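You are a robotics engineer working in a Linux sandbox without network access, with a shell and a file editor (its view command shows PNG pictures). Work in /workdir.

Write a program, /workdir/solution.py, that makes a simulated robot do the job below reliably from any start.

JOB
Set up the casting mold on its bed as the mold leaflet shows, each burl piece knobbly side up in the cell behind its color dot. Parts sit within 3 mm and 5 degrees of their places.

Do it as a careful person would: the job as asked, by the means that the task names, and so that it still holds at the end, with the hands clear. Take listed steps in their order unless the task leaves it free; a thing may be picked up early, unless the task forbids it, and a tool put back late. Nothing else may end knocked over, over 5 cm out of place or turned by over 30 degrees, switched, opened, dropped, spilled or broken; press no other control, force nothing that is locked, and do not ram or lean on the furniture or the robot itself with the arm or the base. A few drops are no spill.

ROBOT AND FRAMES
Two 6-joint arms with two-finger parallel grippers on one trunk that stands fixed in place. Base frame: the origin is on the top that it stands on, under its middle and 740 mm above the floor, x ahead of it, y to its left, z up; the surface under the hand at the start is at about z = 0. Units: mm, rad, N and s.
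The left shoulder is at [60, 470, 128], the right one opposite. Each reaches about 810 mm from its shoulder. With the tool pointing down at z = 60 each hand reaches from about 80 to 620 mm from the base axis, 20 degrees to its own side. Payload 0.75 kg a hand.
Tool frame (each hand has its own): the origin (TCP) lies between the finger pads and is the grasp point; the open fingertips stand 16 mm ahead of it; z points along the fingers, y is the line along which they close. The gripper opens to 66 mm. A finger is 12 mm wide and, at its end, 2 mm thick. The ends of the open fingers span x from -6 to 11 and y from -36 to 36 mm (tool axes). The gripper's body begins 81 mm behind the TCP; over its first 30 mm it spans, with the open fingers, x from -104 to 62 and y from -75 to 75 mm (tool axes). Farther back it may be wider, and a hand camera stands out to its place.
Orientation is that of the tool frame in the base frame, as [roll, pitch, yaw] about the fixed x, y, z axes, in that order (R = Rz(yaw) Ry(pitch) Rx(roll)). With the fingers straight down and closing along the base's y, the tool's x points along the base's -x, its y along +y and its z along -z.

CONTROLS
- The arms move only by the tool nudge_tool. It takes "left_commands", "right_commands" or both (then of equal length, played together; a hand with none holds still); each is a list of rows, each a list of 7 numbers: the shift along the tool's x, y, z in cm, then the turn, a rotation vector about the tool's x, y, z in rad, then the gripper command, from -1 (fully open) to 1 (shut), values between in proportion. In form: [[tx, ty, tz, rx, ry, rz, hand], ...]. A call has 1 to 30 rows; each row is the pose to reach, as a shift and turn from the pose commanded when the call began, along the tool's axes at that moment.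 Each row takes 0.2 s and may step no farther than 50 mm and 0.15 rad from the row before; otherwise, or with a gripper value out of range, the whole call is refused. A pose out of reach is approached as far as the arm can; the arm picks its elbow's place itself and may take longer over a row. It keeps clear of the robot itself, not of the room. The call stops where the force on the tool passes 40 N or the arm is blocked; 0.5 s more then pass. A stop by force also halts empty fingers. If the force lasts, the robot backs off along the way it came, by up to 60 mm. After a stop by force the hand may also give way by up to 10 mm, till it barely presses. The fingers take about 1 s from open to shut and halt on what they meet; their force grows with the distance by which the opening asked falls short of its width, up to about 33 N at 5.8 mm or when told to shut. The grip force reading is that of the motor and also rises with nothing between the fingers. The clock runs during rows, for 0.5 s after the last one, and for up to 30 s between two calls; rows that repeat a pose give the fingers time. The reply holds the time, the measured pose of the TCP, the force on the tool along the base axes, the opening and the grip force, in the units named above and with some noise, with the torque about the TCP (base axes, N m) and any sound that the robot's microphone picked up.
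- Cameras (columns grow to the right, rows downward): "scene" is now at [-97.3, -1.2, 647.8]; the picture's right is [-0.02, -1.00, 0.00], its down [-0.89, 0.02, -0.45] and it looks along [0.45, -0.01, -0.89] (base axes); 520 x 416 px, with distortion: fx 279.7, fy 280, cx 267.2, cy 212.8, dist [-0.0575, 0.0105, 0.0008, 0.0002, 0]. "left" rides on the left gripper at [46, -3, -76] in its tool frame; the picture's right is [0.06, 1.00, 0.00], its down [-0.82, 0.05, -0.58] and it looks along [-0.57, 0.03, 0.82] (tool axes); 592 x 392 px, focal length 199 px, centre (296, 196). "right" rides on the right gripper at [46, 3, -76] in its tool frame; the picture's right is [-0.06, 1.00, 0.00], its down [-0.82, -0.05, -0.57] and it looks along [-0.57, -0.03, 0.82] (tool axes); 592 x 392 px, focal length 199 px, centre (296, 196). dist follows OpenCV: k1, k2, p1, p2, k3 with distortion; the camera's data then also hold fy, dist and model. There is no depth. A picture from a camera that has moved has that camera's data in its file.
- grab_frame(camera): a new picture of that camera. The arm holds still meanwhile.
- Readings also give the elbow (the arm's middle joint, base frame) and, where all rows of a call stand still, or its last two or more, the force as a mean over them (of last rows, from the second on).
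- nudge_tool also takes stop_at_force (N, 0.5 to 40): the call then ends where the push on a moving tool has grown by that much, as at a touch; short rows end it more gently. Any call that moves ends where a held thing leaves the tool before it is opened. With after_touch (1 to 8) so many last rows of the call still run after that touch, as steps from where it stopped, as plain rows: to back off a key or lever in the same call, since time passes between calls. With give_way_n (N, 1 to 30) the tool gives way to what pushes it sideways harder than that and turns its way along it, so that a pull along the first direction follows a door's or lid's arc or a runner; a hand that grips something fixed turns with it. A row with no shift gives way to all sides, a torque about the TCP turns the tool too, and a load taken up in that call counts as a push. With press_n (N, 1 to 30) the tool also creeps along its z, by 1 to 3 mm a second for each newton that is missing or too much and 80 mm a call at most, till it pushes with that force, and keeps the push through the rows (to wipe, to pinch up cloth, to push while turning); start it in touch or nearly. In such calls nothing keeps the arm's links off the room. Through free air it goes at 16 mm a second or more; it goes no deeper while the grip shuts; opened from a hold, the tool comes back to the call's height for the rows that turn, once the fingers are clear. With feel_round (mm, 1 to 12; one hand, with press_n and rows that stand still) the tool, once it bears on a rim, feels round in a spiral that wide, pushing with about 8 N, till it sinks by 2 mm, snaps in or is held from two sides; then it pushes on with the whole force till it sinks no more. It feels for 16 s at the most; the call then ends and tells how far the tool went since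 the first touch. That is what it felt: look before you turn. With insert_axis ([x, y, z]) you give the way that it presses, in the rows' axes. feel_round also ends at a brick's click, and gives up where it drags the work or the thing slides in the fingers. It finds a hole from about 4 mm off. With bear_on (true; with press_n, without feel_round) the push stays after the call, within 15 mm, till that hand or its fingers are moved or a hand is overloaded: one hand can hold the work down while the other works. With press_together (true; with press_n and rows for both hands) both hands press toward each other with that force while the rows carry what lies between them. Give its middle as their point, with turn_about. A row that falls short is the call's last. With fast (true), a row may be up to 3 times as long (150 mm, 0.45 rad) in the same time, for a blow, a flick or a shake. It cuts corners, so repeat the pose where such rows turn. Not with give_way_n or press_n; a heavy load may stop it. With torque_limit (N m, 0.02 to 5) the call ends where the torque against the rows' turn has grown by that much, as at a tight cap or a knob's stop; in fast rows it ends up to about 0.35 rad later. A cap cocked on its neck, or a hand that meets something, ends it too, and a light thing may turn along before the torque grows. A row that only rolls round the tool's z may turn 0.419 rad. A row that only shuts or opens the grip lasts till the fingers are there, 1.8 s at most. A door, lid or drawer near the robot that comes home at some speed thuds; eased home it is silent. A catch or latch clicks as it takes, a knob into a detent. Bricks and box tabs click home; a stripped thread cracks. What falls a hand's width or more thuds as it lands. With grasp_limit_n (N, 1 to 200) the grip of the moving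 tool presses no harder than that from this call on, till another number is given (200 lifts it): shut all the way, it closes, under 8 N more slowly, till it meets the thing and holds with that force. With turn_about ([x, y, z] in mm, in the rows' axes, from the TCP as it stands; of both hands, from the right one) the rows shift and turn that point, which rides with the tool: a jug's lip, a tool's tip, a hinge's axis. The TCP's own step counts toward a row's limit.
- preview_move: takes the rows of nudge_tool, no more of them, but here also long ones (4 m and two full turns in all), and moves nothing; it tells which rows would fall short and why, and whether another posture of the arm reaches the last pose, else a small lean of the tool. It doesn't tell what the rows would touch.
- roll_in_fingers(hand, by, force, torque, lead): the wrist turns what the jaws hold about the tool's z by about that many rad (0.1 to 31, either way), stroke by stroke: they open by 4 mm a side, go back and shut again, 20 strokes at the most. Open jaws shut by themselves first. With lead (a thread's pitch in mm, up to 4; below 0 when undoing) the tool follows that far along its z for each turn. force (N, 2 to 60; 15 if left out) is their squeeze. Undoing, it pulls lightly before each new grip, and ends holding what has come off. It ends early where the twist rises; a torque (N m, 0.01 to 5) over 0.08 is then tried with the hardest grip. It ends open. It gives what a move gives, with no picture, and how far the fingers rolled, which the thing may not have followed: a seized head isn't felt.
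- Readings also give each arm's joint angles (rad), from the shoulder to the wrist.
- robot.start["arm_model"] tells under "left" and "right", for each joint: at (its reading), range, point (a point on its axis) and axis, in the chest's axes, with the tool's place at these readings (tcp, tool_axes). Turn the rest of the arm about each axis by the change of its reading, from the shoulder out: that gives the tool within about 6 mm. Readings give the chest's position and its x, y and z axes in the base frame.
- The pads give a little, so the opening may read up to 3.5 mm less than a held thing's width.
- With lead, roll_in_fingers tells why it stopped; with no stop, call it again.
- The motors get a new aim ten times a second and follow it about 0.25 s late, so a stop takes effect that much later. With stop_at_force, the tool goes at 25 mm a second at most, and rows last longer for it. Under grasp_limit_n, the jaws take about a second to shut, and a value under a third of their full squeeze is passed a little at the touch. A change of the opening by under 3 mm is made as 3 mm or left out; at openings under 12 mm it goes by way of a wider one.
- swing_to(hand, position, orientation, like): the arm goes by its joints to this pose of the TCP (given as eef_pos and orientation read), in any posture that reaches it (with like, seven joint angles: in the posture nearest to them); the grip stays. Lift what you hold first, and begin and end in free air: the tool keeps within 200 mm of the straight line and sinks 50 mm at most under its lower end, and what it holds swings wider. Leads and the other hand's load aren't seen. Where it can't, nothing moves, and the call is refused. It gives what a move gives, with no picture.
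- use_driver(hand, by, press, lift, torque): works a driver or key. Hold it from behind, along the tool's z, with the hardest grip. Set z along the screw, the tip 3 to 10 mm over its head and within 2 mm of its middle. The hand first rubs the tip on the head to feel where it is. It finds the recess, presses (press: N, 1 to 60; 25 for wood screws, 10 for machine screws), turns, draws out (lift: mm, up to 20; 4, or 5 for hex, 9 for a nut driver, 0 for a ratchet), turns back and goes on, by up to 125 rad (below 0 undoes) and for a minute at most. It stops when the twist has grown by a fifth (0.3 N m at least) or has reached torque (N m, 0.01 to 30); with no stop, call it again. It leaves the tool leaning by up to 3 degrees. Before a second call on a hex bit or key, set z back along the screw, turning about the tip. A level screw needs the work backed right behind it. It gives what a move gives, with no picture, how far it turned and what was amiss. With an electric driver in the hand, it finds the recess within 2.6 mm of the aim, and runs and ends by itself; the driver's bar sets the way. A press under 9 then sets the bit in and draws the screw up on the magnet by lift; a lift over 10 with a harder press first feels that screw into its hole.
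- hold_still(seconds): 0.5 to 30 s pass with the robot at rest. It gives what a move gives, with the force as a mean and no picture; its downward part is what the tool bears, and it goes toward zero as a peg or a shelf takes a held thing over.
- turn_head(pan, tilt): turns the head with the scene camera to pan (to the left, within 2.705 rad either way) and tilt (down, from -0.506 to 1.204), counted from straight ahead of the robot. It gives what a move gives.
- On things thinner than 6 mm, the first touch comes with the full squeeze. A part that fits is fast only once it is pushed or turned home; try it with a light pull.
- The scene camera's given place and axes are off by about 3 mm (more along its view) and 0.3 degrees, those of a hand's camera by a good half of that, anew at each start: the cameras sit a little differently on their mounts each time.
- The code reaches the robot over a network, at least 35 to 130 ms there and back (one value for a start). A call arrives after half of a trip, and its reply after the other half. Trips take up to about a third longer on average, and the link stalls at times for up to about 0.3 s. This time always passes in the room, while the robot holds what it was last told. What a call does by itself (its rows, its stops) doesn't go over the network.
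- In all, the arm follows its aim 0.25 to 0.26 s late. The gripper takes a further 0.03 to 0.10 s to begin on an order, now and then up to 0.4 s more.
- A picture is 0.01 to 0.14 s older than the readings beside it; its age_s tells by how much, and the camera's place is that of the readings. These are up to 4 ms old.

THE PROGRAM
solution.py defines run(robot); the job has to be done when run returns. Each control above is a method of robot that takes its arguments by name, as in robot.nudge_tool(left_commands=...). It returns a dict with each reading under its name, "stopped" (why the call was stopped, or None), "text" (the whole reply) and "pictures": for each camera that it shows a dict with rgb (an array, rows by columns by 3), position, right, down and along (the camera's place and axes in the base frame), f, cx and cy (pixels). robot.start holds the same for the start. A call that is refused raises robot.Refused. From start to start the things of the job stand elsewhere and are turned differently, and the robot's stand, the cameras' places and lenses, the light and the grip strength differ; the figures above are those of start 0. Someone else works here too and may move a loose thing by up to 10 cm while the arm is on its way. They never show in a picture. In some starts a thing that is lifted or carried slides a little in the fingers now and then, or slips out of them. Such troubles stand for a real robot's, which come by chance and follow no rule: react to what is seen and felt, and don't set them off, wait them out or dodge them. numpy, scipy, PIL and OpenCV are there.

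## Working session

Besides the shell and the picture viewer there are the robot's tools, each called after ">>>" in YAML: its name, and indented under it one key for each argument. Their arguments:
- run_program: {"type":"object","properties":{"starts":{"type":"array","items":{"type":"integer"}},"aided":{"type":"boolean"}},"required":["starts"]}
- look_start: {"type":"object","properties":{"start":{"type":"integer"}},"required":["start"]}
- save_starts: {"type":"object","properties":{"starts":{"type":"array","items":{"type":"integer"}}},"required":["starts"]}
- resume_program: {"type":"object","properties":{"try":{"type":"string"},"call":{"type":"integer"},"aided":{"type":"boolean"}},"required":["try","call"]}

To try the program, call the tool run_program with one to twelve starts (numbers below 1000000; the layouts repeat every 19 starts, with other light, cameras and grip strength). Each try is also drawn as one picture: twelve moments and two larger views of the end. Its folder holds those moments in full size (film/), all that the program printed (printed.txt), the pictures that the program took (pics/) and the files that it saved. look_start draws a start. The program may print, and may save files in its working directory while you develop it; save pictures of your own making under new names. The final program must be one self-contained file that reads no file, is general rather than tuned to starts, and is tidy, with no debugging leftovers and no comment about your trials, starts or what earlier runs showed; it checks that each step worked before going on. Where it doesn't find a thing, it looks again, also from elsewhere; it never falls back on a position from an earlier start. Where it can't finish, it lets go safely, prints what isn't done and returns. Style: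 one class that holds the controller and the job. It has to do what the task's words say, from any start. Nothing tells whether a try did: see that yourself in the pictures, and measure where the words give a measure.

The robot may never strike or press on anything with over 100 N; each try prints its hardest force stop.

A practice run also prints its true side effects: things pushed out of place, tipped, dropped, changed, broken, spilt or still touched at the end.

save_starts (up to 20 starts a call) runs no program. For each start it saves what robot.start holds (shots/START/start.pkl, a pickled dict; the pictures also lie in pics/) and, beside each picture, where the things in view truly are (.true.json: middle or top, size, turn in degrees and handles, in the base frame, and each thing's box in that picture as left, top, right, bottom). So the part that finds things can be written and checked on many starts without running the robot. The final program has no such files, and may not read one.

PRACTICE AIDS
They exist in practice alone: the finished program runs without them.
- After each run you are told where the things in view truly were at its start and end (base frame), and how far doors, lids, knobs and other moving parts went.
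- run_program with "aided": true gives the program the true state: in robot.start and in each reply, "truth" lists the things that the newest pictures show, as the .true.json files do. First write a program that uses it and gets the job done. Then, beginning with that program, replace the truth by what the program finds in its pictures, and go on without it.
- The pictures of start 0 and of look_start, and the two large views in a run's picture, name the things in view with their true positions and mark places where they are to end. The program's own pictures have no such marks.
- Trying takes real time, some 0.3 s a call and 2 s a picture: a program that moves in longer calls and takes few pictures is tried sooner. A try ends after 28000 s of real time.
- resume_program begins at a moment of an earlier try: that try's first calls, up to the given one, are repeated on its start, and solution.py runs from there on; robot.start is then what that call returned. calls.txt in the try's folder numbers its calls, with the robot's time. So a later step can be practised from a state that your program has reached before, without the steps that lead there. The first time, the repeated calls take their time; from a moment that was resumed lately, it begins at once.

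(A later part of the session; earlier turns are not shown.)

```bash
cd /workdir && sed -n 1,420p src/c_job.py
```

```text
# ------------------------------------------------------------------ the job

LEAN = .17  # by how much a part is leant as it enters its seat
CELL_REACH = 13  # how deep the fingers may go between the walls, which yield a little
CELL_OPENING = 3.2  # and by how much they open there
TOUCH, PRESS = 2.5, 7  # the pushes (N) that tell a touch and that bring a part home
MOST_SPLAY = 3.5  # by how much the walls' tops may part
HOME = {'wall': 1.6, 'divider': 4, 'yoke': 2.1}  # how high a part may read when it is home
SHOVE = 60  # how far a part is pushed that the fingers cannot get round
TURNS_AS_MM = np.array([1, 1, 1, 200, 200, 200])  # weighs a twist
PATIENCE = 16  # after so many troubles the job is given up

# How far below its top a standing part is gripped, and at which places along it, the best first.
GRIPS = {'wall': (26, (0, -38, 38, -68, 68)), 'divider': (21, (5,)), 'burl': (11, (0,)),
         'yoke': (13, (12, -14, 38, -38))}
GRIP_LEANS = np.radians((0, 10, 20, 30, 42, -12, -24, -38))


def alike(shape, frame):
    """The poses of an upright shape that look the same as this one."""
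    return [frame] if shape is WALL else [frame, frame @ turn(z=PI)]


def place_in(seat, part):
    """The seat's pose, turned the way that the part is."""
    return min(alike(part.shape, seat.pose), key=lambda goal: np.abs(goal - part.pose).sum())


def slides_at(seat, goal):
    """The seat's ways to slide in, along the x and y of a part at this pose."""
    return (seat.slides @ goal[:3, :2]).round()


def leaning(shape, slide):
    """The turn that dips the edge of a part that leads as it slides this way."""
    return turn(-LEAN * slide[1], 2 * slide[0] / shape.size[0])


class Trouble(Exception):
    """A step did not work."""


class MoldSetter:
    """The controller of both arms, and the job that they do."""

    def __init__(self, robot):
        self.robot = robot
        self.arms = [self.make_arm(name) for name in HANDS]
        self.note(robot.start)
        self.bed = None
        self.seats = []
        self.parts = [Record(shape=shape, pose=None, guesses=[], seat=None)
                      for shape in (WALL, WALL, *[DIVIDER] * 4, *BURLS.values(), YOKE, YOKE)]
        self.leaflets = []
        self.scene = None
        self.decoys = []
        self.failed_picks = []
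        self.troubles = 0

    # -------------------------------------------------------------- moving

    def make_arm(self, name):
        start = self.robot.start
        reading = self.read_pose(start, name)
        shoulder = np.add(start['arm_model'][name]['point'][1], start['chest position'])
        return Record(name=name, shoulder=shoulder, command=reading, reading=reading,
                      errors=np.zeros(len(ARM_SIGMAS)), spread=np.diag(ARM_SIGMAS ** 2),
                      last_look=reading, lag=np.array([0, -.012, -.005, 0, 0, 0]),
                      heading=np.zeros(6), grip=-1.0, held=None, hold=None, width=0,
                      drags=[2], parked=False, learnt=False)

    @staticmethod
    def read_pose(reply, name):
        rotation = Rotation.from_euler('xyz', reply[name + '_orientation']).as_matrix()
        return pose(reply[name + '_eef_pos'], rotation)

    def note(self, reply):
        for arm in self.arms:
            arm.reading = self.read_pose(reply, arm.name)
            arm.tool = true_tool(arm, arm.reading)
            arm.gap = reply[arm.name + '_finger_gap']
            arm.push = reply[arm.name + '_wrist_force'][2]
            if arm.held:
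                arm.held.pose = arm.tool @ arm.hold

    def play(self, arm, commands):
        """Send the tool's command through these poses."""
        path = [arm.command]
        for command in commands:
            start, step = path[-1], offset(command, path[-1])
            count = int(max(np.linalg.norm(step[:3]) / 48, np.linalg.norm(step[3:]) / .145)) + 1
            path += [motion(step * (k + 1) / count, start[:3, 3]) @ start for k in range(count)]
        steps = [offset(inverse(arm.command) @ command, np.eye(4)) for command in path[1:31]]
        rows = [[*(step[:3] / 10).tolist(), *step[3:].tolist(), arm.grip] for step in steps]
        try:
            reply = self.robot.nudge_tool(**{arm.name + '_commands': rows})
        except self.robot.Refused as refusal:
            raise Trouble(f'a move was refused: {refusal}')
        arm.command = arm.command @ motion(steps[-1])
        self.note(reply)
        if reply['stopped']:
            arm.command, arm.heading = arm.reading, np.zeros(6)
            raise Trouble(f'the {arm.name} arm stopped: {reply["stopped"]}')
        if 'out of reach' in reply['text']:
            arm.command = tool_pose(arm.shoulder, joint_angles(arm.shoulder, arm.reading) + arm.lag)
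        if arm.held and arm.gap < arm.width - 4:
            raise Trouble(f'the {arm.held.shape.kind} has slipped out')
        if path[31:]:
            self.play(arm, path[31:])

    @staticmethod
    def path(arm, start, goal, stride):
        """Poses along a straight line, with the wrist turning as its joints allow."""
        first, last = (joint_angles(arm.shoulder, end) for end in (start, goal))
        way = goal[:3, 3] - start[:3, 3]
        count = int(max(np.linalg.norm(way) / stride, np.abs(last - first).max() / .12)) + 1
        return [pose(start[:3, 3] + share * way,
                     tool_pose(arm.shoulder, first + share * (last - first))[:3, :3])
                for share in np.arange(1, count + 1) / count]

    def go(self, arm, goal, stride=30):
        """Move the tool through free air, allowing for the joints' sag and friction."""
        commands, previous = [], joint_angles(arm.shoulder, arm.reading)
        for waypoint in self.path(arm, arm.reading, reading_for(arm, goal), stride):
            angles = joint_angles(arm.shoulder, waypoint)
            moving = np.abs(angles - previous) > .12 * FRICTION_LAG + 3e-4
            arm.heading = np.where(moving, np.sign(angles - previous), arm.heading)
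            commands.append(tool_pose(arm.shoulder, angles + arm.lag + FRICTION_LAG * arm.heading))
            previous = angles
        arm.parked = False
        self.play(arm, commands)
        behind = joint_angles(arm.shoulder, arm.command) - joint_angles(arm.shoulder, arm.reading)
        arm.lag = np.clip(behind - FRICTION_LAG * arm.heading, -.07, .07)

    def creep(self, arm, *twists, pivot=(0, 0, 0)):
        """Add small twists to the command, one after the other, gently."""
        now, commands = joint_angles(arm.shoulder, arm.reading), []
        angles = joint_angles(arm.shoulder, arm.command)
        for twist in twists:
            goal = reading_for(arm, motion(twist, pivot) @ arm.tool)
            change = joint_angles(arm.shoulder, goal) - now
            count = 3 + int(np.abs(change).max() / .02)
            commands += [tool_pose(arm.shoulder, angles + change * (k + 1) / count)
                         for k in range(count)]
            angles = angles + change
        self.play(arm, commands + commands[-1:] * 2)

    def reach(self, arm, goal, within=1.5, tries=5, stride=30):
        """Go to a pose in free air and correct till the tool is there."""
        for _ in range(tries):
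            self.go(arm, goal, stride)
            miss = offset(goal, arm.tool)
            if np.linalg.norm(miss * (1, 1, .6, 100, 100, 100)) < within:
                return
        if np.linalg.norm(miss[:3]) > within + 4:
            raise Trouble(f'the {arm.name} arm does not get to its goal')

    @staticmethod
    def outline(arm):
        """Points on the hand and on what it holds, in the tool's frame."""
        held = [carry(arm.hold, arm.held.shape.corners)] if arm.held else []
        return np.vstack([hand_points(arm.gap), *held])

    def lowest(self, arm, tool):
        return carry(tool, self.outline(arm))[:, 2].min()

    def rise(self, arm):
        """Straight up, till everything on the table is passed over."""
        missing = TRAVEL_HEIGHT - self.lowest(arm, arm.tool)
        if missing > 12:
            self.go(arm, raised(arm.tool, missing), stride=12)

    def cross(self, arm, goal):
        """Up and across to a pose, or to over it, by a way that keeps off the leaflets."""
        self.rise(arm)
        goal = raised(goal, max(TRAVEL_HEIGHT - self.lowest(arm, goal), 0))
        points = self.outline(arm)
        enough = min(30, *(self.room(carry(end, points)) - 3 for end in (arm.tool, goal)))
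        direct = self.path(arm, arm.tool, goal, 20)
        routes = [[goal]] + [[shift(x) @ direct[int(share * len(direct))], goal]
                             for x in (-40, 40, -80, 80, -120, -160) for share in (.5, .25, .75)]

        def room_along(route):
            return min(enough, *(self.room(carry(tool, points))
                                 for start, end in zip([arm.tool] + route, route)
                                 for tool in self.path(arm, start, end, 20)))
        if room_along(routes[0]) < enough:
            routes = [max(routes, key=room_along)]
        for waypoint in routes[0]:
            self.go(arm, waypoint)

    def travel(self, arm, goal, within=3):
        """Up, across and down to a pose, with the other arm out of the way."""
        for other in self.arms:
            if other is not arm and not other.held:
                self.park(other)
        across = offset(goal, arm.tool)
        if np.hypot(*across[:2]) > 12 or np.linalg.norm(across[3:]) > .2:
            self.cross(arm, goal)
        self.reach(arm, goal, within, stride=15)

    def park(self, arm):
        if not arm.parked:
            self.cross(arm, shift(240, 500 * np.sign(arm.shoulder[1]), 170) @ DOWN)
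            arm.parked = True

    def set_gap(self, arm, gap):
        grip = float(np.clip(1 - gap / (FULL_GAP / 2), -1, 1))
        if abs(grip - arm.grip) > .01:
            arm.grip = grip
            self.play(arm, [arm.command] * 2)

    # -------------------------------------------------------------- seeing

    def bodies(self):
        return [self.bed] + [part for part in self.parts if part.pose is not None]

    def floor_at(self, spots):
        """The height of what a thing would stand on at these spots."""
        local = np.abs(carry(inverse(self.bed.pose), spots) - BED.middle)
        return np.where((local[:, :2] < BED.size[:2] / 2).all(1), BED_TOP, 0)

    def on_bed(self, frame):
        return self.floor_at(frame[None, :3, 3])[0] > 0

    def scene_view(self, pan=0):
        self.robot.turn_head(pan=pan, tilt=1.05)
        return make_view(self.robot.grab_frame(camera='scene')['pictures']['scene'])

    def survey(self):
        """Find the bed, the leaflets and the loose parts with the scene camera.

        It sees little of what is in the mold, so parts on the bed keep their last poses.
        """
        for arm in self.arms:
            self.park(arm)
        self.scene = self.scene_view()
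        self.scene.wood = cv2.dilate(cv2.erode(hue_map(self.scene, WOOD), np.ones((7, 7))), np.ones((9, 9)))
        self.leaflets = find_leaflets(self.scene)[1]
        for pan in (0, .3, -.3):
            found = find_bed(self.scene_view(pan) if pan else self.scene)
            if found or self.bed:
                break
        else:
            raise Trouble('the bed is not in sight')
        if not self.bed or found and np.abs(offset(found.pose, self.bed.pose) * TURNS_AS_MM).max() > 12:
            self.set_bed(found)
        for part in self.parts:
            if part.pose is not None and not self.on_bed(part.pose):
                part.pose = None
        self.spot_missing(self.scene, least=.3)

    def set_bed(self, bed):
        """Begin anew with the bed where it is now; what is seated on it has moved along."""
        seats = self.make_seats(bed)
        for old, new in zip(self.seats, seats):
            if old.part:
                old.part.pose = bed.pose @ inverse(self.bed.pose) @ old.part.pose
                new.part, old.part.seat = old.part, new
        self.bed, self.seats = bed, seats
        for arm in self.arms:
            arm.learnt = False

    def spot_missing(self, view, least):
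        """Look for the parts whose places are not known, in what nothing else explains."""
        taken = find_leaflets(view)[0] | (view.clear < .5)
        for body in self.decoys + self.bodies()[1:]:
            taken |= cv2.dilate(silhouette(view, body), np.ones((3, 3)))
        for x, y, radius, _ in BED.dots:
            (dot,), (depth,) = project(view, carry(self.bed.pose, [(x, y, BED_TOP)]))
            cv2.circle(taken, np.int32(dot.clip(-5e3, 5e3).round()).tolist(),
                       int(radius * view.focal[0] / max(depth, 50)), 1, -1)
        for part in self.parts:
            if part.pose is None:
                self.spot(part, view, paint_map(view, part.shape.colour) * (1 - taken), least)
                if part.pose is not None:
                    taken |= cv2.dilate(silhouette(view, part), np.ones((3, 3)))

    def spot(self, part, view, paint, least):
        """Find a loose part roughly by its top, with a guess for each way that it may rest there.

        A find counts if at least this share of the part's edges is in the picture.
        """
        shape = part.shape
        wood = cv2.blur(hue_map(view, WOOD), (17, 17)) * (shape is DIVIDER)
        prior = spread((5, 5, .01, 1e-4, 1e-4, 4 / shape.size[0]))

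        def floor(spots):
            on_holder = sample(wood, project(view, spots * (1, 1, 0))[0][None])[0] > .2
            return np.maximum(self.floor_at(spots), HOLDER_FLOOR * on_holder)

        def matches(among):
            found = [search_top(view, paint, among, shape, rest, floor)
                     for rest in (UPRIGHT, LYING, ON_END)[:2 + (shape.kind == 'burl')]]
            return sorted(found, key=lambda match: -match.score - .15 * stands(match.pose))
        for _ in range(3):
            seeds = seeds_in(view, paint)
            best = matches(seeds)[0] if len(seeds) else None
            if not best or best.score < .2:
                return
            spots = at_height(view, seeds, 30)
            near = np.linalg.norm(spots - spots[best.seed], axis=1) < 25
            fits = [self.fit_part(view, part, match.pose, prior) for match in matches(seeds[near])]
            if max(fit.share for fit in fits) > least:
                part.pose, part.guesses = fits[0].pose, [fit.pose for fit in fits]
                return
            paint = paint * (1 - silhouette(view, Record(shape=shape, pose=best.pose)))

    @staticmethod
    def make_seats(bed):
        """The places of the parts in the leaflet's order, each with its depth and its ways to slide in.

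        Walls slide outward, which leaves the dividers the most room.
        """
        def seat(name, shape, x, y, z, yaw, depth, slides=((1, 0), (-1, 0))):
            return Record(name=name, shape=shape, part=None, depth=depth,
                          slides=slides @ bed.pose[:3, :2].T,
                          pose=bed.pose @ shift(x, y, z) @ turn(z=yaw))
        top = GROOVE_FLOOR + WALL_HEIGHT
        notch = GROOVE_FLOOR + NOTCH_FLOOR
        walls = [seat(f'{name} wall', WALL, 0, side * WALL_Y, GROOVE_FLOOR, yaw,
                      BED_TOP - GROOVE_FLOOR, [(1, side)])
                 for name, side, yaw in (('near', -1, 0), ('far', 1, PI))]
        dividers = [seat(f'divider {k + 1}', DIVIDER, x, 0, BED_TOP, PI / 2, top - BED_TOP)
                    for k, x in enumerate(SLOT_X)]
        burls = [seat(f'{dye} burl piece', BURLS[dye], x, 0, BED_TOP, PI / 2, top - BED_TOP, [(0, 0)])
                 for x, _, _, dye in bed.shape.dots]
        yokes = [seat(f'{name} yoke', YOKE, x, 0, notch - YOKE_LEG, PI / 2, top - notch)
                 for name, x in (('left', -NOTCH_X), ('right', NOTCH_X))]
        return walls + dividers + burls + yokes

    def look(self, arm):
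        """Take a picture with a hand's camera, and calibrate the arm on the mold in it."""
        view = make_view(self.robot.grab_frame(camera=arm.name)['pictures'][arm.name])
        mask_fingers(view, arm.gap)
        kept = np.exp(-np.linalg.norm(offset(arm.reading, arm.last_look) * TURNS_AS_MM)
                      / 150 - .02)
        arm.last_look = arm.reading
        arm.errors[LOCAL] *= kept
        arm.spread[LOCAL] *= kept
        arm.spread[:, LOCAL] *= kept
        arm.spread[LOCAL, LOCAL] += np.diag(ARM_SIGMAS[LOCAL] ** 2) * (1 - kept ** 2)
        self.place_camera(arm, view)
        view.agreement = self.calibrate(arm, view)
        return view

    @staticmethod
    def place_camera(arm, view):
        view.camera = true_camera(arm, arm.reading)
        arm.tool = true_tool(arm, arm.reading)
        if arm.held:
            arm.held.pose = arm.tool @ arm.hold

    def calibrate(self, arm, view):
        """Update the arm's errors from the bed and the seated parts, as a Kalman filter does."""
        nudges = np.diag(ARM_SIGMAS * .01)
        gain = np.array([offset(true_camera(arm, arm.reading, arm.errors + nudge), view.camera)
                         for nudge in nudges]).T / np.diag(nudges)
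        prior = gain @ arm.spread @ gain.T
        fixed = [self.bed] + [p for p in self.parts if p.seat and p.shape.kind in ('wall', 'divider')]
        fit = align(view, fixed, self.bodies(), view.camera[:3, 3], prior, noise=1)
        if fit.matched < 50 or fit.share < .5:
            return 0
        blend = arm.spread @ gain.T @ np.linalg.inv(prior)
        arm.errors = arm.errors - blend @ fit.twist
        arm.spread = arm.spread - blend @ (prior - fit.spread) @ blend.T
        self.place_camera(arm, view)
        return fit.share

    def fit_part(self, view, part, guess, prior, pivot=None, blind=False):
        """The pose near the guess at which the part fits the picture best."""
        trial = Record(shape=part.shape, pose=guess)
        if part.shape.kind == 'burl':
            view = stencil(view, part.shape)
        pivot = carry(guess, part.shape.middle) if pivot is None else pivot
        others = [body for body in self.bodies() if body is not part]
        fit = align(view, [trial], [trial] + others, pivot, prior, blind=blind)
        fit.pose = motion(fit.twist, pivot) @ guess
        return fit

    def fit_twice(self, view, part, guess, priors, lowest=-np.inf, **options):
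        """Fit with a tight prior and with a wide one, which counts only if it is clearly better."""
        tight, wide = (self.fit_part(view, part, guess, prior, **options) for prior in priors)
        better = wide.matched > 1.08 * tight.matched + 3 and wide.share > tight.share + .04
        return wide if better and wide.pose[2, 3] > lowest else tight

    def measure_held(self, arm, view):
        """Update the held part's pose in the tool. It can slide down and swing between the pads."""
        part = arm.held
        view = Record(**{**vars(view), 'clear': np.ones_like(view.clear)})
        level = np.cross(arm.tool[:3, 1], (0, 0, 1))
        level /= np.linalg.norm(level)
        pads = pose(rotation=np.c_[level, arm.tool[:3, 1], np.cross(level, arm.tool[:3, 1])])
        swing = .006 if part.shape.kind == 'burl' else .06
        priors = (spread((.5, .2, .4, .002, .006, .003), pads),
                  spread((1.5, .2, 5, .002, swing, .003), pads))
        fit = self.fit_twice(view, part, part.pose, priors, pivot=arm.tool[:3, 3],
                             blind=part.shape.kind in ('divider', 'yoke'))
        if fit.share > .3:
            part.pose, arm.hold = fit.pose, inverse(arm.tool) @ fit.pose
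        return fit.share > .3

    def suppositions(self, part):
        """Ever wilder sets of poses that a loose part may have, each with the sigmas to fit by."""
        shape, guesses = part.shape, part.guesses or [part.pose]
        level = []
        for guess in guesses:
            rolls = (0,) if shape is DIVIDER else range(4) if abs(guess[2, 0]) > .7 else (0, 2)
            level += [guess @ about_middle(shape, turn(x=roll * PI / 2) @ turn(z=yaw))
                      for roll in rolls for yaw in ((0, PI) if shape is WALL else (0,))]
        yaw = 7 / shape.size[0]
        yield level, (6, 6, .2, .003, .003, yaw)
        sightline = self.scene.camera[:3, 3] - part.pose[:3, 3]
        heights = (0, 12, 40) if self.on_bed(part.pose) else (0, 12)
        yield ([pose(sightline * height / sightline[2]) @ guess
                for guess in level for height in heights], (7, 7, 5, .1, .1, yaw))
        yield ([guess @ about_middle(shape, turn(x=roll))
                for guess in guesses for roll in (-1, -.5, .5, 1)], (9, 9, 7, .15, .15, yaw))
```

```bash
cd /workdir && sed -n 420,800p src/c_job.py
```

```text
                for guess in guesses for roll in (-1, -.5, .5, 1)], (9, 9, 7, .15, .15, yaw))

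    def identify(self, view, part):
        """Measure how a loose part rests, starting from its guesses. True if it is in the picture."""
        def merit(fit):
            return fit.cover * (1 - .1 * (fit.pose[2, 2] < -.7)) - fit.extent / 2
        best = None
        good, poor = (.65, .4) if part.shape.kind == 'burl' else (.8, .5)
        for guesses, sigmas in self.suppositions(part):
            fit = max((self.fit_part(view, part, guess, spread(sigmas)) for guess in guesses), key=merit)
            if best is None or merit(fit) > max(merit(best), 0) + .1 * best.cover + 4:
                best = fit
            if best.share > good and best.matched > 60:
                break
        if best.share < poor or best.matched < 15:
            return False
        part.pose, part.guesses = best.pose, []
        if (part.shape is DIVIDER and part.pose[2, 2] < 0
                or part.shape.kind == 'burl' and is_reversed(view, part, self.bodies())):
            part.pose = part.pose @ about_middle(part.shape, turn(x=PI))
        return True

    # -------------------------------------------------------------- planning

    @staticmethod
    def grasps(shape, rest, shared):
        """Ways to hold a resting part from above: the tool's pose in its frame, the width, a cost.

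        A shared grasp leaves room for the other hand.
        """
        depth, places = GRIPS[shape.kind]
        placed = resting(shape, rest)
        ends = carry(placed, shape.boxes[0].T if shape is YOKE else shape.corners)
        size = np.ptp(ends, axis=0)
        tips = inverse(placed) @ shift(*ends.mean(0)[:2], ends[:, 2].max() - min(depth, size[2] - 2.5))
        grasps = []
        for quarter in range(4):
            length, width = np.roll(size[:2], quarter)
            if width > (50 if shared else 60):
                continue
            aside = min(.28 * length, 26)
            for lean, place in product(GRIP_LEANS, (aside, -aside) if shared else places):
                tool = (tips @ turn(z=quarter * PI / 2) @ shift(x=-place) @ turn(y=-lean)
                        @ DOWN @ shift(z=-FINGERTIP))
                cost = ((12 if lean < 0 else 5) * abs(lean) + 200 * max(abs(lean) - .53, 0)
                        + (0 if shared else abs(place - places[0]) ** 3 / 8000))
                grasps.append(Record(tool=tool, width=width, opening=min(width + 24, FULL_GAP), cost=cost))
        return grasps

    @staticmethod
    def grasping(part, grasp):
        """The tool's pose for a grasp. It follows the part's tilt only so far."""
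        tool = part.pose @ grasp.tool
        axis = np.cross(part.pose[:3, :3] @ rest_of(part.pose)[2, :3], (0, 0, 1))
        righting = axis * max(tilt_of(part.pose) - .3, 0) / (np.linalg.norm(axis) + 1e-9)
        return motion(np.r_[0, 0, 0, righting], carry(tool, (0, 0, FINGERTIP / 2))) @ tool

    def strain(self, arm, tool):
        """The cost of working at this pose and of hovering over it."""
        cost = 0
        for each in (tool, raised(tool, 75)):
            angles = joint_angles(arm.shoulder, each)
            stretch = np.linalg.norm(wrist_of(arm.shoulder, each))
            if stretch > 588 or (angles < JOINT_LOW).any() or (angles > JOINT_HIGH).any():
                return np.inf
            cost += max(stretch - 500, 0) ** 2 / 800 + max(280 - stretch, 0) ** 2 / 400
        return cost

    def room(self, points):
        """The least distance from these points to the camera's pole, the arms' feet and the leaflets."""
        least = np.hypot(points[:, 0], points[:, 1]).min() - 35
        for arm in self.arms:
            apart = np.linalg.norm((points - arm.shoulder)[:, :2], axis=1)
            least = min(least, (apart - np.maximum(105 - points[:, 2] / 4, 70)).min())
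        for first, last in self.leaflets:
            length = np.linalg.norm(last - first)
            along = (last - first) / length
            ahead = np.array([-along[1], along[0]]) * np.sign(-along[1])
            before = .33 * points[:, 2] - (points[:, :2] - first) @ ahead
            beside = np.abs((points[:, :2] - (first + last) / 2) @ along) - length / 2
            least = min(least, np.maximum(before, beside).min())
        return least

    def crowding(self, tool, gap, part):
        """The cost of how near the hand comes to other things at this pose."""
        points = carry(tool, hand_points(gap))
        low = points[points[:, 2] < max(90, points[:, 2].min() + 1)]
        near = min([distances(low, body).min() for body in self.bodies() if body is not part
                    and np.linalg.norm(body.pose[:3, 3] - tool[:3, 3]) < 230] + [low[:, 2].min()])
        room = self.room(points)
        if near < 0 or room < 0:
            return np.inf
        spots = project(self.scene, low * (1, 1, 0) + (0, 0, HOLDER_TOP / 2))[0]
        on_holder = (sample(self.scene.wood, spots[None])[0] * (low[:, 2] < HOLDER_TOP)).max()
        return 60 / (near + 2) + max(35 - room, 0) ** 2 / 30 + 10 * max(8 - room, 0) + 60 * on_holder

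    def costs(self, part, tools, gaps):
        """For each arm, the cost of working on the part at each of these poses and openings."""
        costs = np.array([[self.strain(arm, tool) for tool in tools] for arm in self.arms])
        for k in np.flatnonzero(np.isfinite(costs).any(0)):
            costs[:, k] += self.crowding(tools[k], gaps[k], part)
        return costs

    def pick_costs(self, part, grasps, frame):
        """A trouble may have come from the grasp, so after troubles others get their chance."""
        chance = np.random.default_rng(self.troubles).uniform(0, min(2 * self.troubles, 12), len(grasps))
        there = Record(pose=frame)
        return chance + [grasp.cost for grasp in grasps] + self.costs(
            part, [self.grasping(there, grasp) for grasp in grasps], [grasp.opening for grasp in grasps])

    def put_costs(self, part, grasps, frame):
        return self.costs(part, [frame @ grasp.tool for grasp in grasps], [grasp.width for grasp in grasps])

    def seat_costs(self, part, grasps, seat, goal):
        costs = self.put_costs(part, grasps, raised(goal, 12 * (seat.shape.kind == 'burl')))
        entering = [[min(self.strain(arm, goal @ leaning(seat.shape, slide) @ grasp.tool)
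                         for slide in slides_at(seat, goal)) for grasp in grasps] for arm in self.arms]
        return costs + np.minimum(entering, 100) / 3

    def cheapest(self, plans, grasps):
        """Of plans that are given as costs, part, seat and goal, the best one, with its arm and grasp."""
        costs, part, seat, goal = min(plans, key=lambda plan: plan[0].min())
        hand, index = np.unravel_index(costs.argmin(), costs.shape)
        return Record(arm=self.arms[hand], grasp=grasps[index], part=part, seat=seat, goal=goal,
                      cost=costs.min())

    def plan(self, parts, seats):
        """The cheapest way to bring one of these parts to one of these seats, or nearer to it."""
        standing = [part for part in parts if stands(part.pose)]
        if not standing:
            part = parts[self.troubles % len(parts)]
            grasps = self.grasps(part.shape, rest_of(part.pose), shared=True)
            return self.cheapest([(self.pick_costs(part, grasps, part.pose), part, None, None)], grasps)
        grasps = self.grasps(seats[0].shape, UPRIGHT, shared=False)
        picks = [(self.pick_costs(part, grasps, part.pose), part) for part in standing]
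        handiest_pick, handiest = min(picks, key=lambda item: item[0].min())
        puts = [(self.seat_costs(handiest, grasps, seat, goal), seat, goal)
                for seat in seats for goal in alike(seat.shape, seat.pose)]
        plans = [(pick + put, part, seat, goal) for pick, part in picks for put, seat, goal in puts]
        if min(costs.min() for costs, *_ in plans) > 70:
            best_put = np.min([put for put, *_ in puts], axis=0)
            for spot in self.free_spots(handiest, UPRIGHT, 24):
                costs = handiest_pick + self.put_costs(handiest, grasps, spot)
                if np.isfinite(costs.min()):
                    onward = (self.pick_costs(handiest, grasps, spot) + best_put).min()
                    plans.append((costs + onward + 10, handiest, None, spot))
        return self.cheapest(plans, grasps)

    def footprint(self, part, frame):
        """Points of the table under and round a part at this pose, and the share of bare mat there."""
        rest = rest_of(frame)
        half = extent(part.shape, rest) / 2 + 14
        patch = [(x, y, 0) for x in np.linspace(-half[0], half[0], 13)
                 for y in np.linspace(-half[1], half[1], 7)]
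        points = carry(frame @ pose(part.shape.middle) @ inverse(rest), patch) * (1, 1, 0)
        colours = sample(self.scene.image, project(self.scene, points)[0][None])[0]
        return points, np.mean(np.linalg.norm(hue(colours) - hue(MAT), axis=1) < .2)

    def free_spots(self, part, rest, count):
        """Poses for the resting part on bare mat, first those that both arms reach best."""
        others = [body for body in self.bodies() if body is not part]
        draws = np.random.default_rng(self.troubles).uniform((90, -350, 0), (480, 350, 2 * PI), (2000, 3))
        spots = []
        for x, y, yaw in sorted(draws, key=lambda draw: np.hypot(draw[0] - 60, 470 + abs(draw[1]))):
            spot = shift(x, y) @ turn(z=yaw) @ resting(part.shape, rest)
            points, bare = self.footprint(part, spot)
            if (bare > .93 and self.room(points) > 35
                    and all(distances(points + (0, 0, 5), body).min() > 0 for body in others)):
                spots.append(spot)
            if len(spots) == count:
                break
        return spots

    def meeting(self, giver, taker):
        """The best pose of the held part for a hand-over, and the grasp of the hand that takes it.

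        The hands meet in a V, and the taking one comes from what is to be the part's top.
        """
        part, side = giver.held, np.sign(giver.shoulder[1])
        giving = inverse(giver.hold)
        choices = [(np.inf, None, None)]
        for grasp in self.grasps(part.shape, UPRIGHT if abs(giving[2, 2]) < .7 else LYING, shared=True):
            hands = ((giver, giving, hand_points(giver.gap)), (taker, grasp.tool, hand_points(FULL_GAP)))
            apart = cdist(*(carry(tool, points) for _, tool, points in hands)).min()
            if apart < 8:
                continue
            axes = Rotation.align_vectors([(0, -side, -1), (0, side, -1)],
                                          [giving[:3, 2], grasp.tool[:3, 2]])[0].as_matrix()
            for x, y, yaw in product((190, 250, 310), (-170, 0, 170), (-.5, 0, .5)):
                frame = shift(x, y, 150) @ turn(z=yaw) @ pose(-axes @ part.shape.middle, axes)
                cost = 200 / apart + grasp.cost + 4 * abs(yaw) + 5 * self.on_bed(frame)
                cost += sum(self.strain(arm, frame @ tool) + self.crowding(frame @ tool, FULL_GAP, part)
                            for arm, tool, _ in hands)
                choices.append((cost, frame, grasp))
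        _, frame, grasp = min(choices, key=lambda choice: choice[0])
        if grasp is None:
            raise Trouble(f'there is no way to hand the {part.shape.kind} over')
        return frame, grasp

    # -------------------------------------------------------------- handling

    def viewpoint(self, arm, x, y, z, yaw, lean):
        """A pose over the bed, on the arm's side of it, drawn back till the arm has room."""
        side = np.sign(arm.shoulder[1])
        tool = (pose(self.bed.pose[:3, 3] + (x, side * y, z)) @ turn(z=side * np.radians(yaw))
                @ turn(y=-np.radians(lean)) @ DOWN)
        for _ in range(40):
            if self.room(carry(tool, hand_points(FULL_GAP))) < 35 and tool[0, 3] > 150:
                tool = shift(x=-6) @ tool
            elif np.linalg.norm(wrist_of(arm.shoulder, tool)) > 555:
                tool = shift(y=6 * side) @ tool
        return tool

    def learn_arm(self, arm):
        """Calibrate an arm on views of the bed from several poses."""
        views = [(-30, 120, 200, 0, 0), (0, 110, 130, -70, 15), (-50, 40, 130, 0, 0),
                 (-30, 70, 150, 50, 0), (-60, 20, 170, 0, 15)]
        self.set_gap(arm, FULL_GAP)
        for first in range(3):
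            arm.errors, arm.spread = np.zeros(len(ARM_SIGMAS)), np.diag(ARM_SIGMAS ** 2)
            shares = []
            for spot in np.roll(views, first, axis=0):
                self.travel(arm, self.viewpoint(arm, *spot), within=15)
                shares.append(self.look(arm).agreement)
            if sorted(shares)[1] > .55:
                arm.learnt = True
                return
        raise Trouble(f'the {arm.name} camera does not see the bed')

    def look_from(self, arm, goal, within):
        self.travel(arm, goal, within)
        self.set_gap(arm, FULL_GAP)
        return self.look(arm)

    def search(self, shape):
        """Look for a missing part from elsewhere: with the hands, and with the head turned."""
        def views():
            for aside in (40, 200, 330):
                for arm in self.arms:
                    yield self.look_from(arm, self.viewpoint(arm, -20, aside, 210, 0, 0), 15)
                    self.park(arm)
                    if aside == 40:
                        yield self.scene_view(.45 * np.sign(arm.shoulder[1]))
        for view in views():
            self.spot_missing(view, least=.55)
            if self.loose(shape):
                return
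        self.decoys = []
        raise Trouble(f'no loose {shape.kind} is in sight')

    def lose(self, part, why):
        """Forget where a part is, and pass over that place when it is next looked for."""
        self.decoys.append(Record(shape=part.shape, pose=part.pose))
        part.pose = None
        raise Trouble(why)

    def inspect(self, plan):
        """Hover over the plan's part and measure it, from two places if need be. Gives the arm."""
        arm, part = plan.arm, plan.part
        hover = raised(self.grasping(part, plan.grasp), 55)
        if not np.isfinite(plan.cost):
            arm = min(self.arms, key=lambda arm: np.linalg.norm(arm.shoulder - part.pose[:3, 3]))
            x, y, _ = part.pose[:3, 3] - self.bed.pose[:3, 3]
            hover = self.viewpoint(arm, x - 30, y * np.sign(arm.shoulder[1]), 110, 0, 0)
        if not (self.identify(self.look_from(arm, hover, 5), part)
                or self.identify(self.look_from(arm, self.beside(arm, hover), 5), part)):
            self.lose(part, f'the {part.shape.kind} is not where it was seen')
        return arm

    def beside(self, arm, tool):
        """A pose a little higher and to the roomier side, for a slanting view."""
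        def ease(side):
            return min(self.room(carry(side, hand_points(FULL_GAP))), 40) - self.strain(arm, side)
        return max((raised(tool @ shift(y=y), 15) for y in (-40, 40)), key=ease)

    def take(self, arm, part, grasp):
        """Lower the fingers round the part, shut them and lift it."""
        before = self.grasping(part, grasp)
        above = carry(part.pose, part.shape.corners)[:, 2].max() - carry(before, (0, 0, FINGERTIP))[2] + 10
        found = self.identify(self.look_from(arm, raised(before, above + 8), 3), part)
        if not stands(part.pose):
            grasp = min(self.grasps(part.shape, rest_of(part.pose), shared=True),
                        key=lambda each: np.abs(offset(self.grasping(part, each), before) * TURNS_AS_MM).sum())
        goal = self.grasping(part, grasp)
        if not found or np.linalg.norm(offset(goal, before)[3:]) > .3:
            raise Trouble(f'the {part.shape.kind} is not as it was seen')
        self.set_gap(arm, grasp.opening)
        self.reach(arm, raised(goal, above + 4), within=2.5)
        if not self.descend(arm, np.eye(4), goal, 0, stride=4):
            if offset(arm.tool, goal)[2] > (above - 10) / 2:
                raise Trouble(f'the fingers met something at the {part.shape.kind}')
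            self.creep(arm, (0, 0, self.load(arm) / 3, 0, 0, 0))
        self.grip(arm, part, part.pose, grasp)
        self.go(arm, raised(arm.tool, 14), stride=4)
        self.rise(arm)

    def grip(self, arm, part, frame, grasp):
        """Shut the fingers on the part at this pose. A tilted part may wedge at any width."""
        self.set_gap(arm, 0)
        if abs(arm.gap + 1 - grasp.width) > 4 and (arm.gap < 5 or tilt_of(frame) < .3):
            raise Trouble(f'the fingers missed the {part.shape.kind}')
        # The pads centre and square the part; it keeps its place in their plane.
        planned = inverse(grasp.tool)
        slip = offset(inverse(arm.tool) @ frame, planned) * (1, 0, 1, 0, 1, 0)
        arm.held, arm.hold, arm.width = part, motion(slip, planned[:3, 3]) @ planned, arm.gap

    def shove(self, part):
        """Push a part along its length to a better place, with shut fingers. False without room."""
        rest = rest_of(part.pose)
        grasps = self.grasps(part.shape, rest, shared=True)
        length, _, height = extent(part.shape, rest)
        along = (part.pose @ inverse(rest))[:3, 0]
        tips = middle_of(part) + (0, 0, max(height / 2 - 10, 2.5 - height / 2))
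        choices = []
        for way in (0, PI):
            heading = turn(z=np.arctan2(along[1], along[0]) + way)
            landing = pose(SHOVE * heading[:3, 0]) @ part.pose
            gain = 100 * self.footprint(part, landing)[1] - self.pick_costs(part, grasps, landing).min()
            for arm, facing in product(self.arms, (0, PI)):
                ends = [pose(tips) @ heading @ shift(x - length / 2) @ turn(z=facing) @ DOWN
                        @ shift(z=-FINGERTIP) for x in (-16, SHOVE - 6)]
                cost = sum(self.strain(arm, tool) + self.crowding(tool, 0, part) for tool in ends)
                choices.append((cost - gain, arm, *ends))
        cost, arm, start, end = min(choices, key=lambda choice: choice[0])
        if self.on_bed(part.pose) or not np.isfinite(cost):
            return False
        self.travel(arm, raised(start, 30))
        self.set_gap(arm, 0)
        if not self.descend(arm, np.eye(4), start, 0, stride=3):
            raise Trouble(f'the fingers met something at the {part.shape.kind}')
        for waypoint in self.path(arm, start, end, 12):
            self.go(arm, waypoint, stride=4)
        self.survey()
        return True

    def back_off(self, arm, gap):
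        """Open the fingers and draw them back along their length."""
        arm.held = None
        self.set_gap(arm, gap)
        self.go(arm, arm.tool @ shift(z=-50), stride=6)

    def hand_over(self, giver):
        """Pass a fallen part to the other hand, which then holds it a quarter turn more upright."""
        part = giver.held
        taker, = (arm for arm in self.arms if arm is not giver)
        frame, grasp = self.meeting(giver, taker)
        self.travel(giver, frame @ inverse(giver.hold), within=6)
        frame = part.pose
        for back, doubt in ((70, 1), (45, .5)):
            view = self.look_from(taker, frame @ grasp.tool @ shift(z=-back), 4)
            fit = self.fit_part(view, part, frame, spread(doubt * np.array([5, 5, 5, .05, .05, .05])))
            if fit.share < .35:
                raise Trouble(f'the {part.shape.kind} is not seen in the other hand')
            frame = fit.pose
        self.reach(taker, frame @ grasp.tool @ shift(z=-35), within=3)
        self.reach(taker, frame @ grasp.tool, within=3, tries=2, stride=6)
        self.grip(taker, part, frame, grasp)
        self.back_off(giver, FULL_GAP)
        return taker

    def put_aside(self, arm):
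        """Set the held part on a free spot, in the way that it rests best under the hand."""
        part = arm.held
        spots = self.free_spots(part, rest_of(DOWN @ arm.hold), 80)
        costs = [self.strain(arm, spot @ inverse(arm.hold)) + rank / 8
                 + self.crowding(raised(spot, 4) @ inverse(arm.hold), arm.gap + 14, part)
                 for rank, spot in enumerate(spots)]
        if not np.isfinite(costs).any():
            raise Trouble(f'there is no free spot for the {part.shape.kind}')
        self.stand_down(arm, spots[np.argmin(costs)])

    def set_down_here(self, arm):
        """As a last resort, lower what is held till it bears on whatever is under it."""
        if arm.held:
            self.descend(arm, np.eye(4), raised(arm.tool, -self.lowest(arm, arm.tool)), 0, stride=4)
            self.let_go(arm, 14)

    def let_go(self, arm, margin):
        """Open the fingers a little and draw them straight up."""
        arm.held = None
        self.set_gap(arm, min(arm.gap + margin, FULL_GAP))
```

```bash
cd /workdir && sed -n 800,1149p src/c_job.py
```

```text
        self.set_gap(arm, min(arm.gap + margin, FULL_GAP))
        track = arm.tool
        self.go(arm, raised(track, 18), stride=4)
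        self.go(arm, raised(track, 45), stride=8)

    def steer(self, arm, hold, goal, sink):
        """One step of a frame that rides on the tool: sideways toward the goal, and down."""
        now = arm.tool @ hold
        error = offset(goal, now)
        step = .7 * error * (np.abs(error) > (.3, .3, 0, .008, .008, .003))
        step[2] = -sink
        self.creep(arm, step, pivot=now[:3, 3])

    @staticmethod
    def load(arm):
        """How much harder the arm pushes down than it takes to sink through free air."""
        return arm.push - np.median(arm.drags[-7:])

    def descend(self, arm, hold, goal, height, stride=2):
        """Steer a frame on the tool down to a height over the goal. False if it meets something."""
        for _ in range(50):
            left = offset(arm.tool @ hold, goal)[2] - height
            if left < .6:
                return True
            if self.load(arm) > PRESS:
                break
            before = arm.tool[2, 3]
            self.steer(arm, hold, goal, min(left, stride))
            if before - arm.tool[2, 3] > .6 * stride:
                arm.drags.append(arm.push)
        return False

    def settle(self, arm, force):
        """Lower the held part the last bit, till it bears on something with this force."""
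        for _ in range(14):
            if self.load(arm) < force:
                self.creep(arm, (0, 0, -1, 0, 0, 0))

    def aim(self, seat, goal):
        """Where a part has to go, given where the walls stand in their grooves."""
        if seat.shape is WALL:
            return goal @ shift(y=-.5)
        walls = [wall.part.pose for wall in self.seats[:2]]
        x = carry(inverse(self.bed.pose), goal[:3, 3])[0]
        near, far = carry(walls[0], (x, 0, 44)), carry(walls[1], (-x, 0, 44))
        across = carry(inverse(goal), far)[:2] - carry(inverse(goal), near)[:2]
        middle = np.r_[(near + far)[:2] / 2, goal[2, 3]]
        return pose(middle, goal[:3, :3]) @ turn(z=np.arctan(across[1] / across[0]))

    def measure_walls(self, view):
        for seat in self.seats[:2]:
            if seat.part:
                prior = spread((.3, .3, .15, .004, .001, .002), seat.pose)
                fit = self.fit_part(view, seat.part, seat.part.pose, prior)
                if fit.matched > 40 and fit.share > .5:
                    seat.part.pose = fit.pose

    def splay(self, view):
        """By how much the tops of the two walls are pushed apart."""
        total = 0
        for seat in self.seats[:2]:
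            priors = [spread((.3, .3, .15, tilt, .001, .002), seat.pose) for tilt in (.004, .06)]
            fit = self.fit_twice(view, seat.part, seat.part.pose, priors, pivot=seat.pose[:3, 3])
            total -= carry(inverse(seat.part.pose) @ fit.pose, (0, 0, WALL_HEIGHT))[1]
        return total

    def sight(self, arm):
        """Measure the held part and the walls in one picture. True if the held part is seen."""
        view = self.look(arm)
        self.measure_walls(view)
        return self.measure_held(arm, view)

    def tap_along(self, arm, edge, rim, slide, beyond):
        """Tap a leaning part along the rim that it bears on, till it is in line or sinks.

        Friction holds it while it bears, and also while it is pushed against a side. So it is
        moved between taps, and along each axis only as far as needed.
        """
        def error():
            return offset(np.eye(4), inverse(rim) @ arm.tool @ edge)

        def in_base(twist):
            return np.kron(np.eye(2), rim[:3, :3]) @ twist
        first, asked = error()[:2], np.zeros(2)
        for _ in range(14):
            self.settle(arm, TOUCH)
            way = error()
            spare = asked - (first - way[:2])
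            due = (way[:2] * slide + beyond > .2) & (spare * slide < 5)
            if way[2] > 3 or not (due * slide).any():
                break
            step = np.where(slide, due * slide, .6 * way[:2] * (np.abs(spare) < 3))
            asked += step
            self.creep(arm, (0, 0, self.load(arm) / 3 + 2, 0, 0, 0),
                       in_base(np.r_[step, 0, 0, 0, .6 * way[5]]), np.zeros(6),
                       (0, 0, -2, 0, 0, 0), pivot=rim[:3, 3])
        self.creep(arm, in_base(np.r_[np.clip(spare, -1.5, 1.5) - spare, 0, 0, 0, 0]))

    def feel_in(self, arm, seat, nominal, beyond, aside):
        """Lean the held part so that a lower edge dips into its seat; line it up and right it."""
        leg = YOKE_LEG if seat.shape is YOKE else 0
        slide = min(slides_at(seat, nominal), key=lambda slide: np.linalg.norm(
            wrist_of(arm.shoulder, nominal @ leaning(seat.shape, slide) @ inverse(arm.hold))))

        def edge():
            return arm.hold @ shift(z=leg)

        def rim():
            return raised(self.aim(seat, nominal), seat.depth + leg) @ shift(aside * (not slide[0]))

        def entry():
            return rim() @ shift(*-1.8 * slide) @ leaning(seat.shape, slide)
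        self.travel(arm, raised(entry(), leg + 30) @ inverse(edge()))
        self.sight(arm)
        self.reach(arm, raised(entry(), leg + 22) @ inverse(edge()), within=2.5)
        self.descend(arm, edge(), entry(), leg + 12)
        if not self.sight(arm) or not self.descend(arm, edge(), entry(), 1.5, stride=1.5):
            return False
        self.tap_along(arm, edge(), rim(), slide, beyond)
        for share in (.6, .3, 0, 0):
            self.steer(arm, edge(), rim() @ shift(*.3 * slide) @ leaning(seat.shape, share * slide),
                       np.clip((PRESS - self.load(arm)) / 3, 0, 1.8))
        if offset(rim(), arm.tool @ edge())[2] < 3.5:
            self.settle(arm, PRESS)
        return offset(rim(), arm.tool @ edge())[2] > 3

    def bring_home(self, arm, seat, nominal):
        """Lower a part that has entered its seat. A divider beside its slots pushes the walls apart."""
        if seat.shape is DIVIDER:
            self.descend(arm, arm.hold, self.aim(seat, nominal), seat.depth - 13, stride=3)
            if self.splay(self.look(arm)) > MOST_SPLAY:
                return False
        for _ in range(3):
            goal = self.aim(seat, nominal)
            self.descend(arm, arm.hold, goal, 2, stride=3)
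            self.settle(arm, 2 * TOUCH)
            if offset(arm.held.pose, goal)[2] < HOME[seat.shape.kind]:
                return True
            self.creep(arm, (0, 0, self.load(arm) / 3 + 1, 0, 0, 0))
            self.sight(arm)
        return False

    def insert(self, arm, seat, nominal):
        """Bring the held part into its seat, varying the aim a little from try to try."""
        for aim in ((0, 0), (.4, 0), (0, .9), (0, -.9), (.8, 0), (-.3, 0), (.4, 1.5), (.4, -1.5)):
            if self.feel_in(arm, seat, nominal, *aim) and self.bring_home(arm, seat, nominal):
                return self.let_go(arm, 7 if seat.shape is YOKE else 14)
            self.withdraw(arm, nominal[2, 3] + seat.depth + 4 + YOKE_LEG * (seat.shape is YOKE))
            self.go(arm, raised(arm.tool, 30), stride=8)
        raise Trouble(f'the {seat.name} does not go in')

    def withdraw(self, arm, height):
        """Draw the held part straight up till its foot is at this height, without side pressure."""
        track = arm.held.pose
        for _ in range(25):
            if arm.held.pose[2, 3] < height:
                self.steer(arm, arm.hold, track, -3)

    def lay_in(self, arm, seat, nominal):
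        """Lower a burl piece into its cell.

        The fingers do not fit far down beside it. So they let it sink the last bit between them,
        take it again by its top, and set it down in the middle.
        """
        part = arm.held
        self.travel(arm, raised(nominal, seat.depth + 22) @ inverse(arm.hold))
        self.sight(arm)
        goal = self.aim(seat, nominal)
        self.reach(arm, raised(goal, seat.depth + 14) @ inverse(arm.hold), within=2.5)
        self.descend(arm, arm.hold, goal, seat.depth + 7)
        self.sight(arm)
        tips = carry(inverse(arm.hold), (0, 0, FINGERTIP))[2]
        self.descend(arm, arm.hold, goal, max(seat.depth - CELL_REACH - tips, .5))
        left = offset(part.pose, goal)[2]
        if left > seat.depth - 15:
            raise Trouble(f'the {seat.name} does not go in')
        if left > 2:
            arm.held = None
            self.set_gap(arm, arm.width + CELL_OPENING)
            self.set_gap(arm, 0)
            if arm.gap > arm.width - 2:
                arm.held, arm.hold = part, inverse(arm.tool) @ raised(part.pose, -left)
                self.go(arm, raised(arm.tool, 8), stride=4)
                self.sight(arm)
                self.descend(arm, arm.hold, goal, .5, stride=1.5)
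        self.let_go(arm, CELL_OPENING)

    def stand_down(self, arm, spot):
        """Set the held part on the table."""
        self.travel(arm, raised(spot, 30) @ inverse(arm.hold))
        self.measure_held(arm, self.look(arm))
        self.reach(arm, raised(spot, 15) @ inverse(arm.hold), within=2.5)
        self.descend(arm, arm.hold, spot, 3, stride=3)
        self.settle(arm, TOUCH)
        part = arm.held
        self.let_go(arm, 14)
        part.pose = pose(part.pose[:3, 3] * (1, 1, 0) + (0, 0, spot[2, 3]), spot[:3, :3])

    def is_askew(self, view, part, seat):
        """Whether the picture shows a divider beside its slots, or a part with one end on the rim."""
        if part.shape.kind in ('divider', 'burl'):
            return part.shape is DIVIDER and self.splay(view) > MOST_SPLAY
        goal = place_in(seat, part)
        pitch = seat.depth / (WALL.size[0] if part.shape is WALL else 2 * WALL_Y)
        prior = spread((.7, .6, .2, .005, .002, .7 / part.shape.size[0]), goal)
        propped = [raised(goal, seat.depth / 2) @ about_middle(part.shape, turn(y=side * pitch))
                   for side in (1, -1)]
        level, *rivals = (self.fit_part(view, part, guess, prior).share for guess in [goal] + propped)
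        return max(rivals) > max(level + .04, .55)

    def is_seated(self, view, part, seat):
        """Whether the picture shows the part in this seat; if so, its pose is updated."""
        goal = place_in(seat, part)
        burl = part.shape.kind == 'burl'
        sigmas = ([(2, 2, .1, .002, .002, .04), (3, 3, 4, .1, .1, .04)] if burl else
                  [(.7, .7, .2, .005, .003, .01), (1.5, 1.5, 3, .03, .02, .02)])
        priors = [spread(each, goal) for each in sigmas]
        fit = self.fit_twice(view, part, goal, priors, lowest=goal[2, 3] - 1.5)
        error = offset(fit.pose, goal)
        if burl:
            others = [body for body in self.bodies() if body is not part]
            placed = (hue_share(view, Record(shape=part.shape, pose=fit.pose), others) > .6
                      and error[2] < 8 and tilt_of(fit.pose) < .3)
        else:
            placed = np.linalg.norm(error[:3]) < 3 and np.linalg.norm(error[3:]) < .07
        seated = placed and fit.share > .55 and fit.matched > 12
        if seated:
            part.pose = fit.pose
        return seated

    # -------------------------------------------------------------- the job, step by step

    def loose(self, shape):
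        """The loose parts of a shape whose places are known; if some are on the bed, only these."""
        parts = [part for part in self.parts
                 if part.shape is shape and part.seat is None and part.pose is not None]
        return [part for part in parts if self.on_bed(part.pose)] or parts

    def confirm(self, arm, part, seat):
        """Look at a part from one or two places, and count it as seated if it is."""
        spots = [self.beside(arm, arm.tool), arm.tool]
        for spot in reversed(spots) if part.shape.kind == 'burl' else spots:
            view = self.look_from(arm, spot, 8)
            if self.is_askew(view, part, seat):
                break
            if self.is_seated(view, part, seat):
                seat.part, part.seat = part, seat
                return True
        return False

    def advance(self, seats):
        """Bring a part into one of these seats, or one step nearer to that."""
        shape = seats[0].shape
        if not self.loose(shape):
            self.search(shape)
        plan = self.plan(self.loose(shape), seats)
        arm, part = self.inspect(plan), plan.part
        for seat in seats:
            if np.linalg.norm(offset(part.pose, seat.pose)[:3]) < 8 and self.confirm(arm, part, seat):
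                return
        plan = self.plan([part], seats)
        failures = sum(np.linalg.norm(place - middle_of(part)) < 12 for place in self.failed_picks)
        if (failures > 1 or not np.isfinite(plan.cost)) and self.shove(part):
            return
        if not np.isfinite(plan.cost):
            self.lose(part, f'there is no way to move the {shape.kind}')
        arm, seat = plan.arm, plan.seat
        self.failed_picks.append(middle_of(part))
        self.take(arm, part, plan.grasp)
        self.failed_picks.pop()
        if seat:
            (self.lay_in if shape.kind == 'burl' else self.insert)(arm, seat, plan.goal)
            if not self.confirm(arm, part, seat):
                raise Trouble(f'the {seat.name} is not in its seat')
        elif plan.goal is not None:
            self.stand_down(arm, plan.goal)
        elif rest_of(DOWN @ arm.hold) is UPRIGHT or abs(arm.gap + 1 - plan.grasp.width) > 4:
            self.put_aside(arm)
            self.survey()
        else:
            self.put_aside(self.hand_over(arm))

    def check_mold(self):
        """Look the mold over. A part that no view shows in its seat counts as loose again."""
        doubtful = [seat for seat in self.seats if seat.part]
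        for spot, arm in product(((-20, 50, 125, 0, 0), (10, 0, 125, -60, 10)), self.arms):
            if doubtful:
                view = self.look_from(arm, self.viewpoint(arm, *spot), 15)
                doubtful = [seat for seat in doubtful if not self.is_seated(view, seat.part, seat)]
        for seat in doubtful:
            seat.part.seat = seat.part = None
        if doubtful:
            raise Trouble('out of place: ' + ', '.join(seat.name for seat in doubtful))

    def free_hands(self):
        """Draw empty hands away from whatever they are at, and set down what is still held."""
        for arm in self.arms:
            if arm.held and arm.gap < arm.width - 4:
                arm.held.pose = arm.held = None
            if not arm.held and not arm.parked:
                self.back_off(arm, min(max(arm.gap + 4, 20), FULL_GAP))
        for arm in self.arms:
            if arm.held:
                self.withdraw(arm, GROOVE_FLOOR + WALL_HEIGHT)
                self.put_aside(arm)

    def work(self):
        """Take stock, and do what is left of the job in the leaflet's order."""
        if self.troubles:
            self.free_hands()
        self.survey()
        for arm in self.arms[::-1]:
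            if not arm.learnt:
                self.learn_arm(arm)
        self.check_mold()
        for _ in range(4 * len(self.seats)):
            empty = [seat for seat in self.seats if seat.part is None]
            if not empty:
                return self.check_mold()
            self.advance([seat for seat in empty if seat.shape is empty[0].shape])
        raise Trouble('the job does not get on')

    def run(self):
        while self.troubles < PATIENCE:
            try:
                self.work()
                break
            except Trouble as trouble:
                print('Trouble:', trouble)
                self.troubles += 1
        self.finish()

    def finish(self):
        """Let go safely, take the hands away and tell what is not done."""
        steps = [self.free_hands] * 2 if self.troubles == PATIENCE else []
        steps += [partial(step, arm) for step in (self.set_down_here, self.park) for arm in self.arms]
        for step in steps:
            try:
                step()
            except Trouble as trouble:
                print('Trouble:', trouble)
        missing = [seat.name for seat in self.seats if seat.part is None]
        if missing or not self.seats:
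            print('Not done:', ', '.join(missing) or 'the whole mold')
        else:
            print('The mold is set up.')


def run(robot):
    MoldSetter(robot).run()
```

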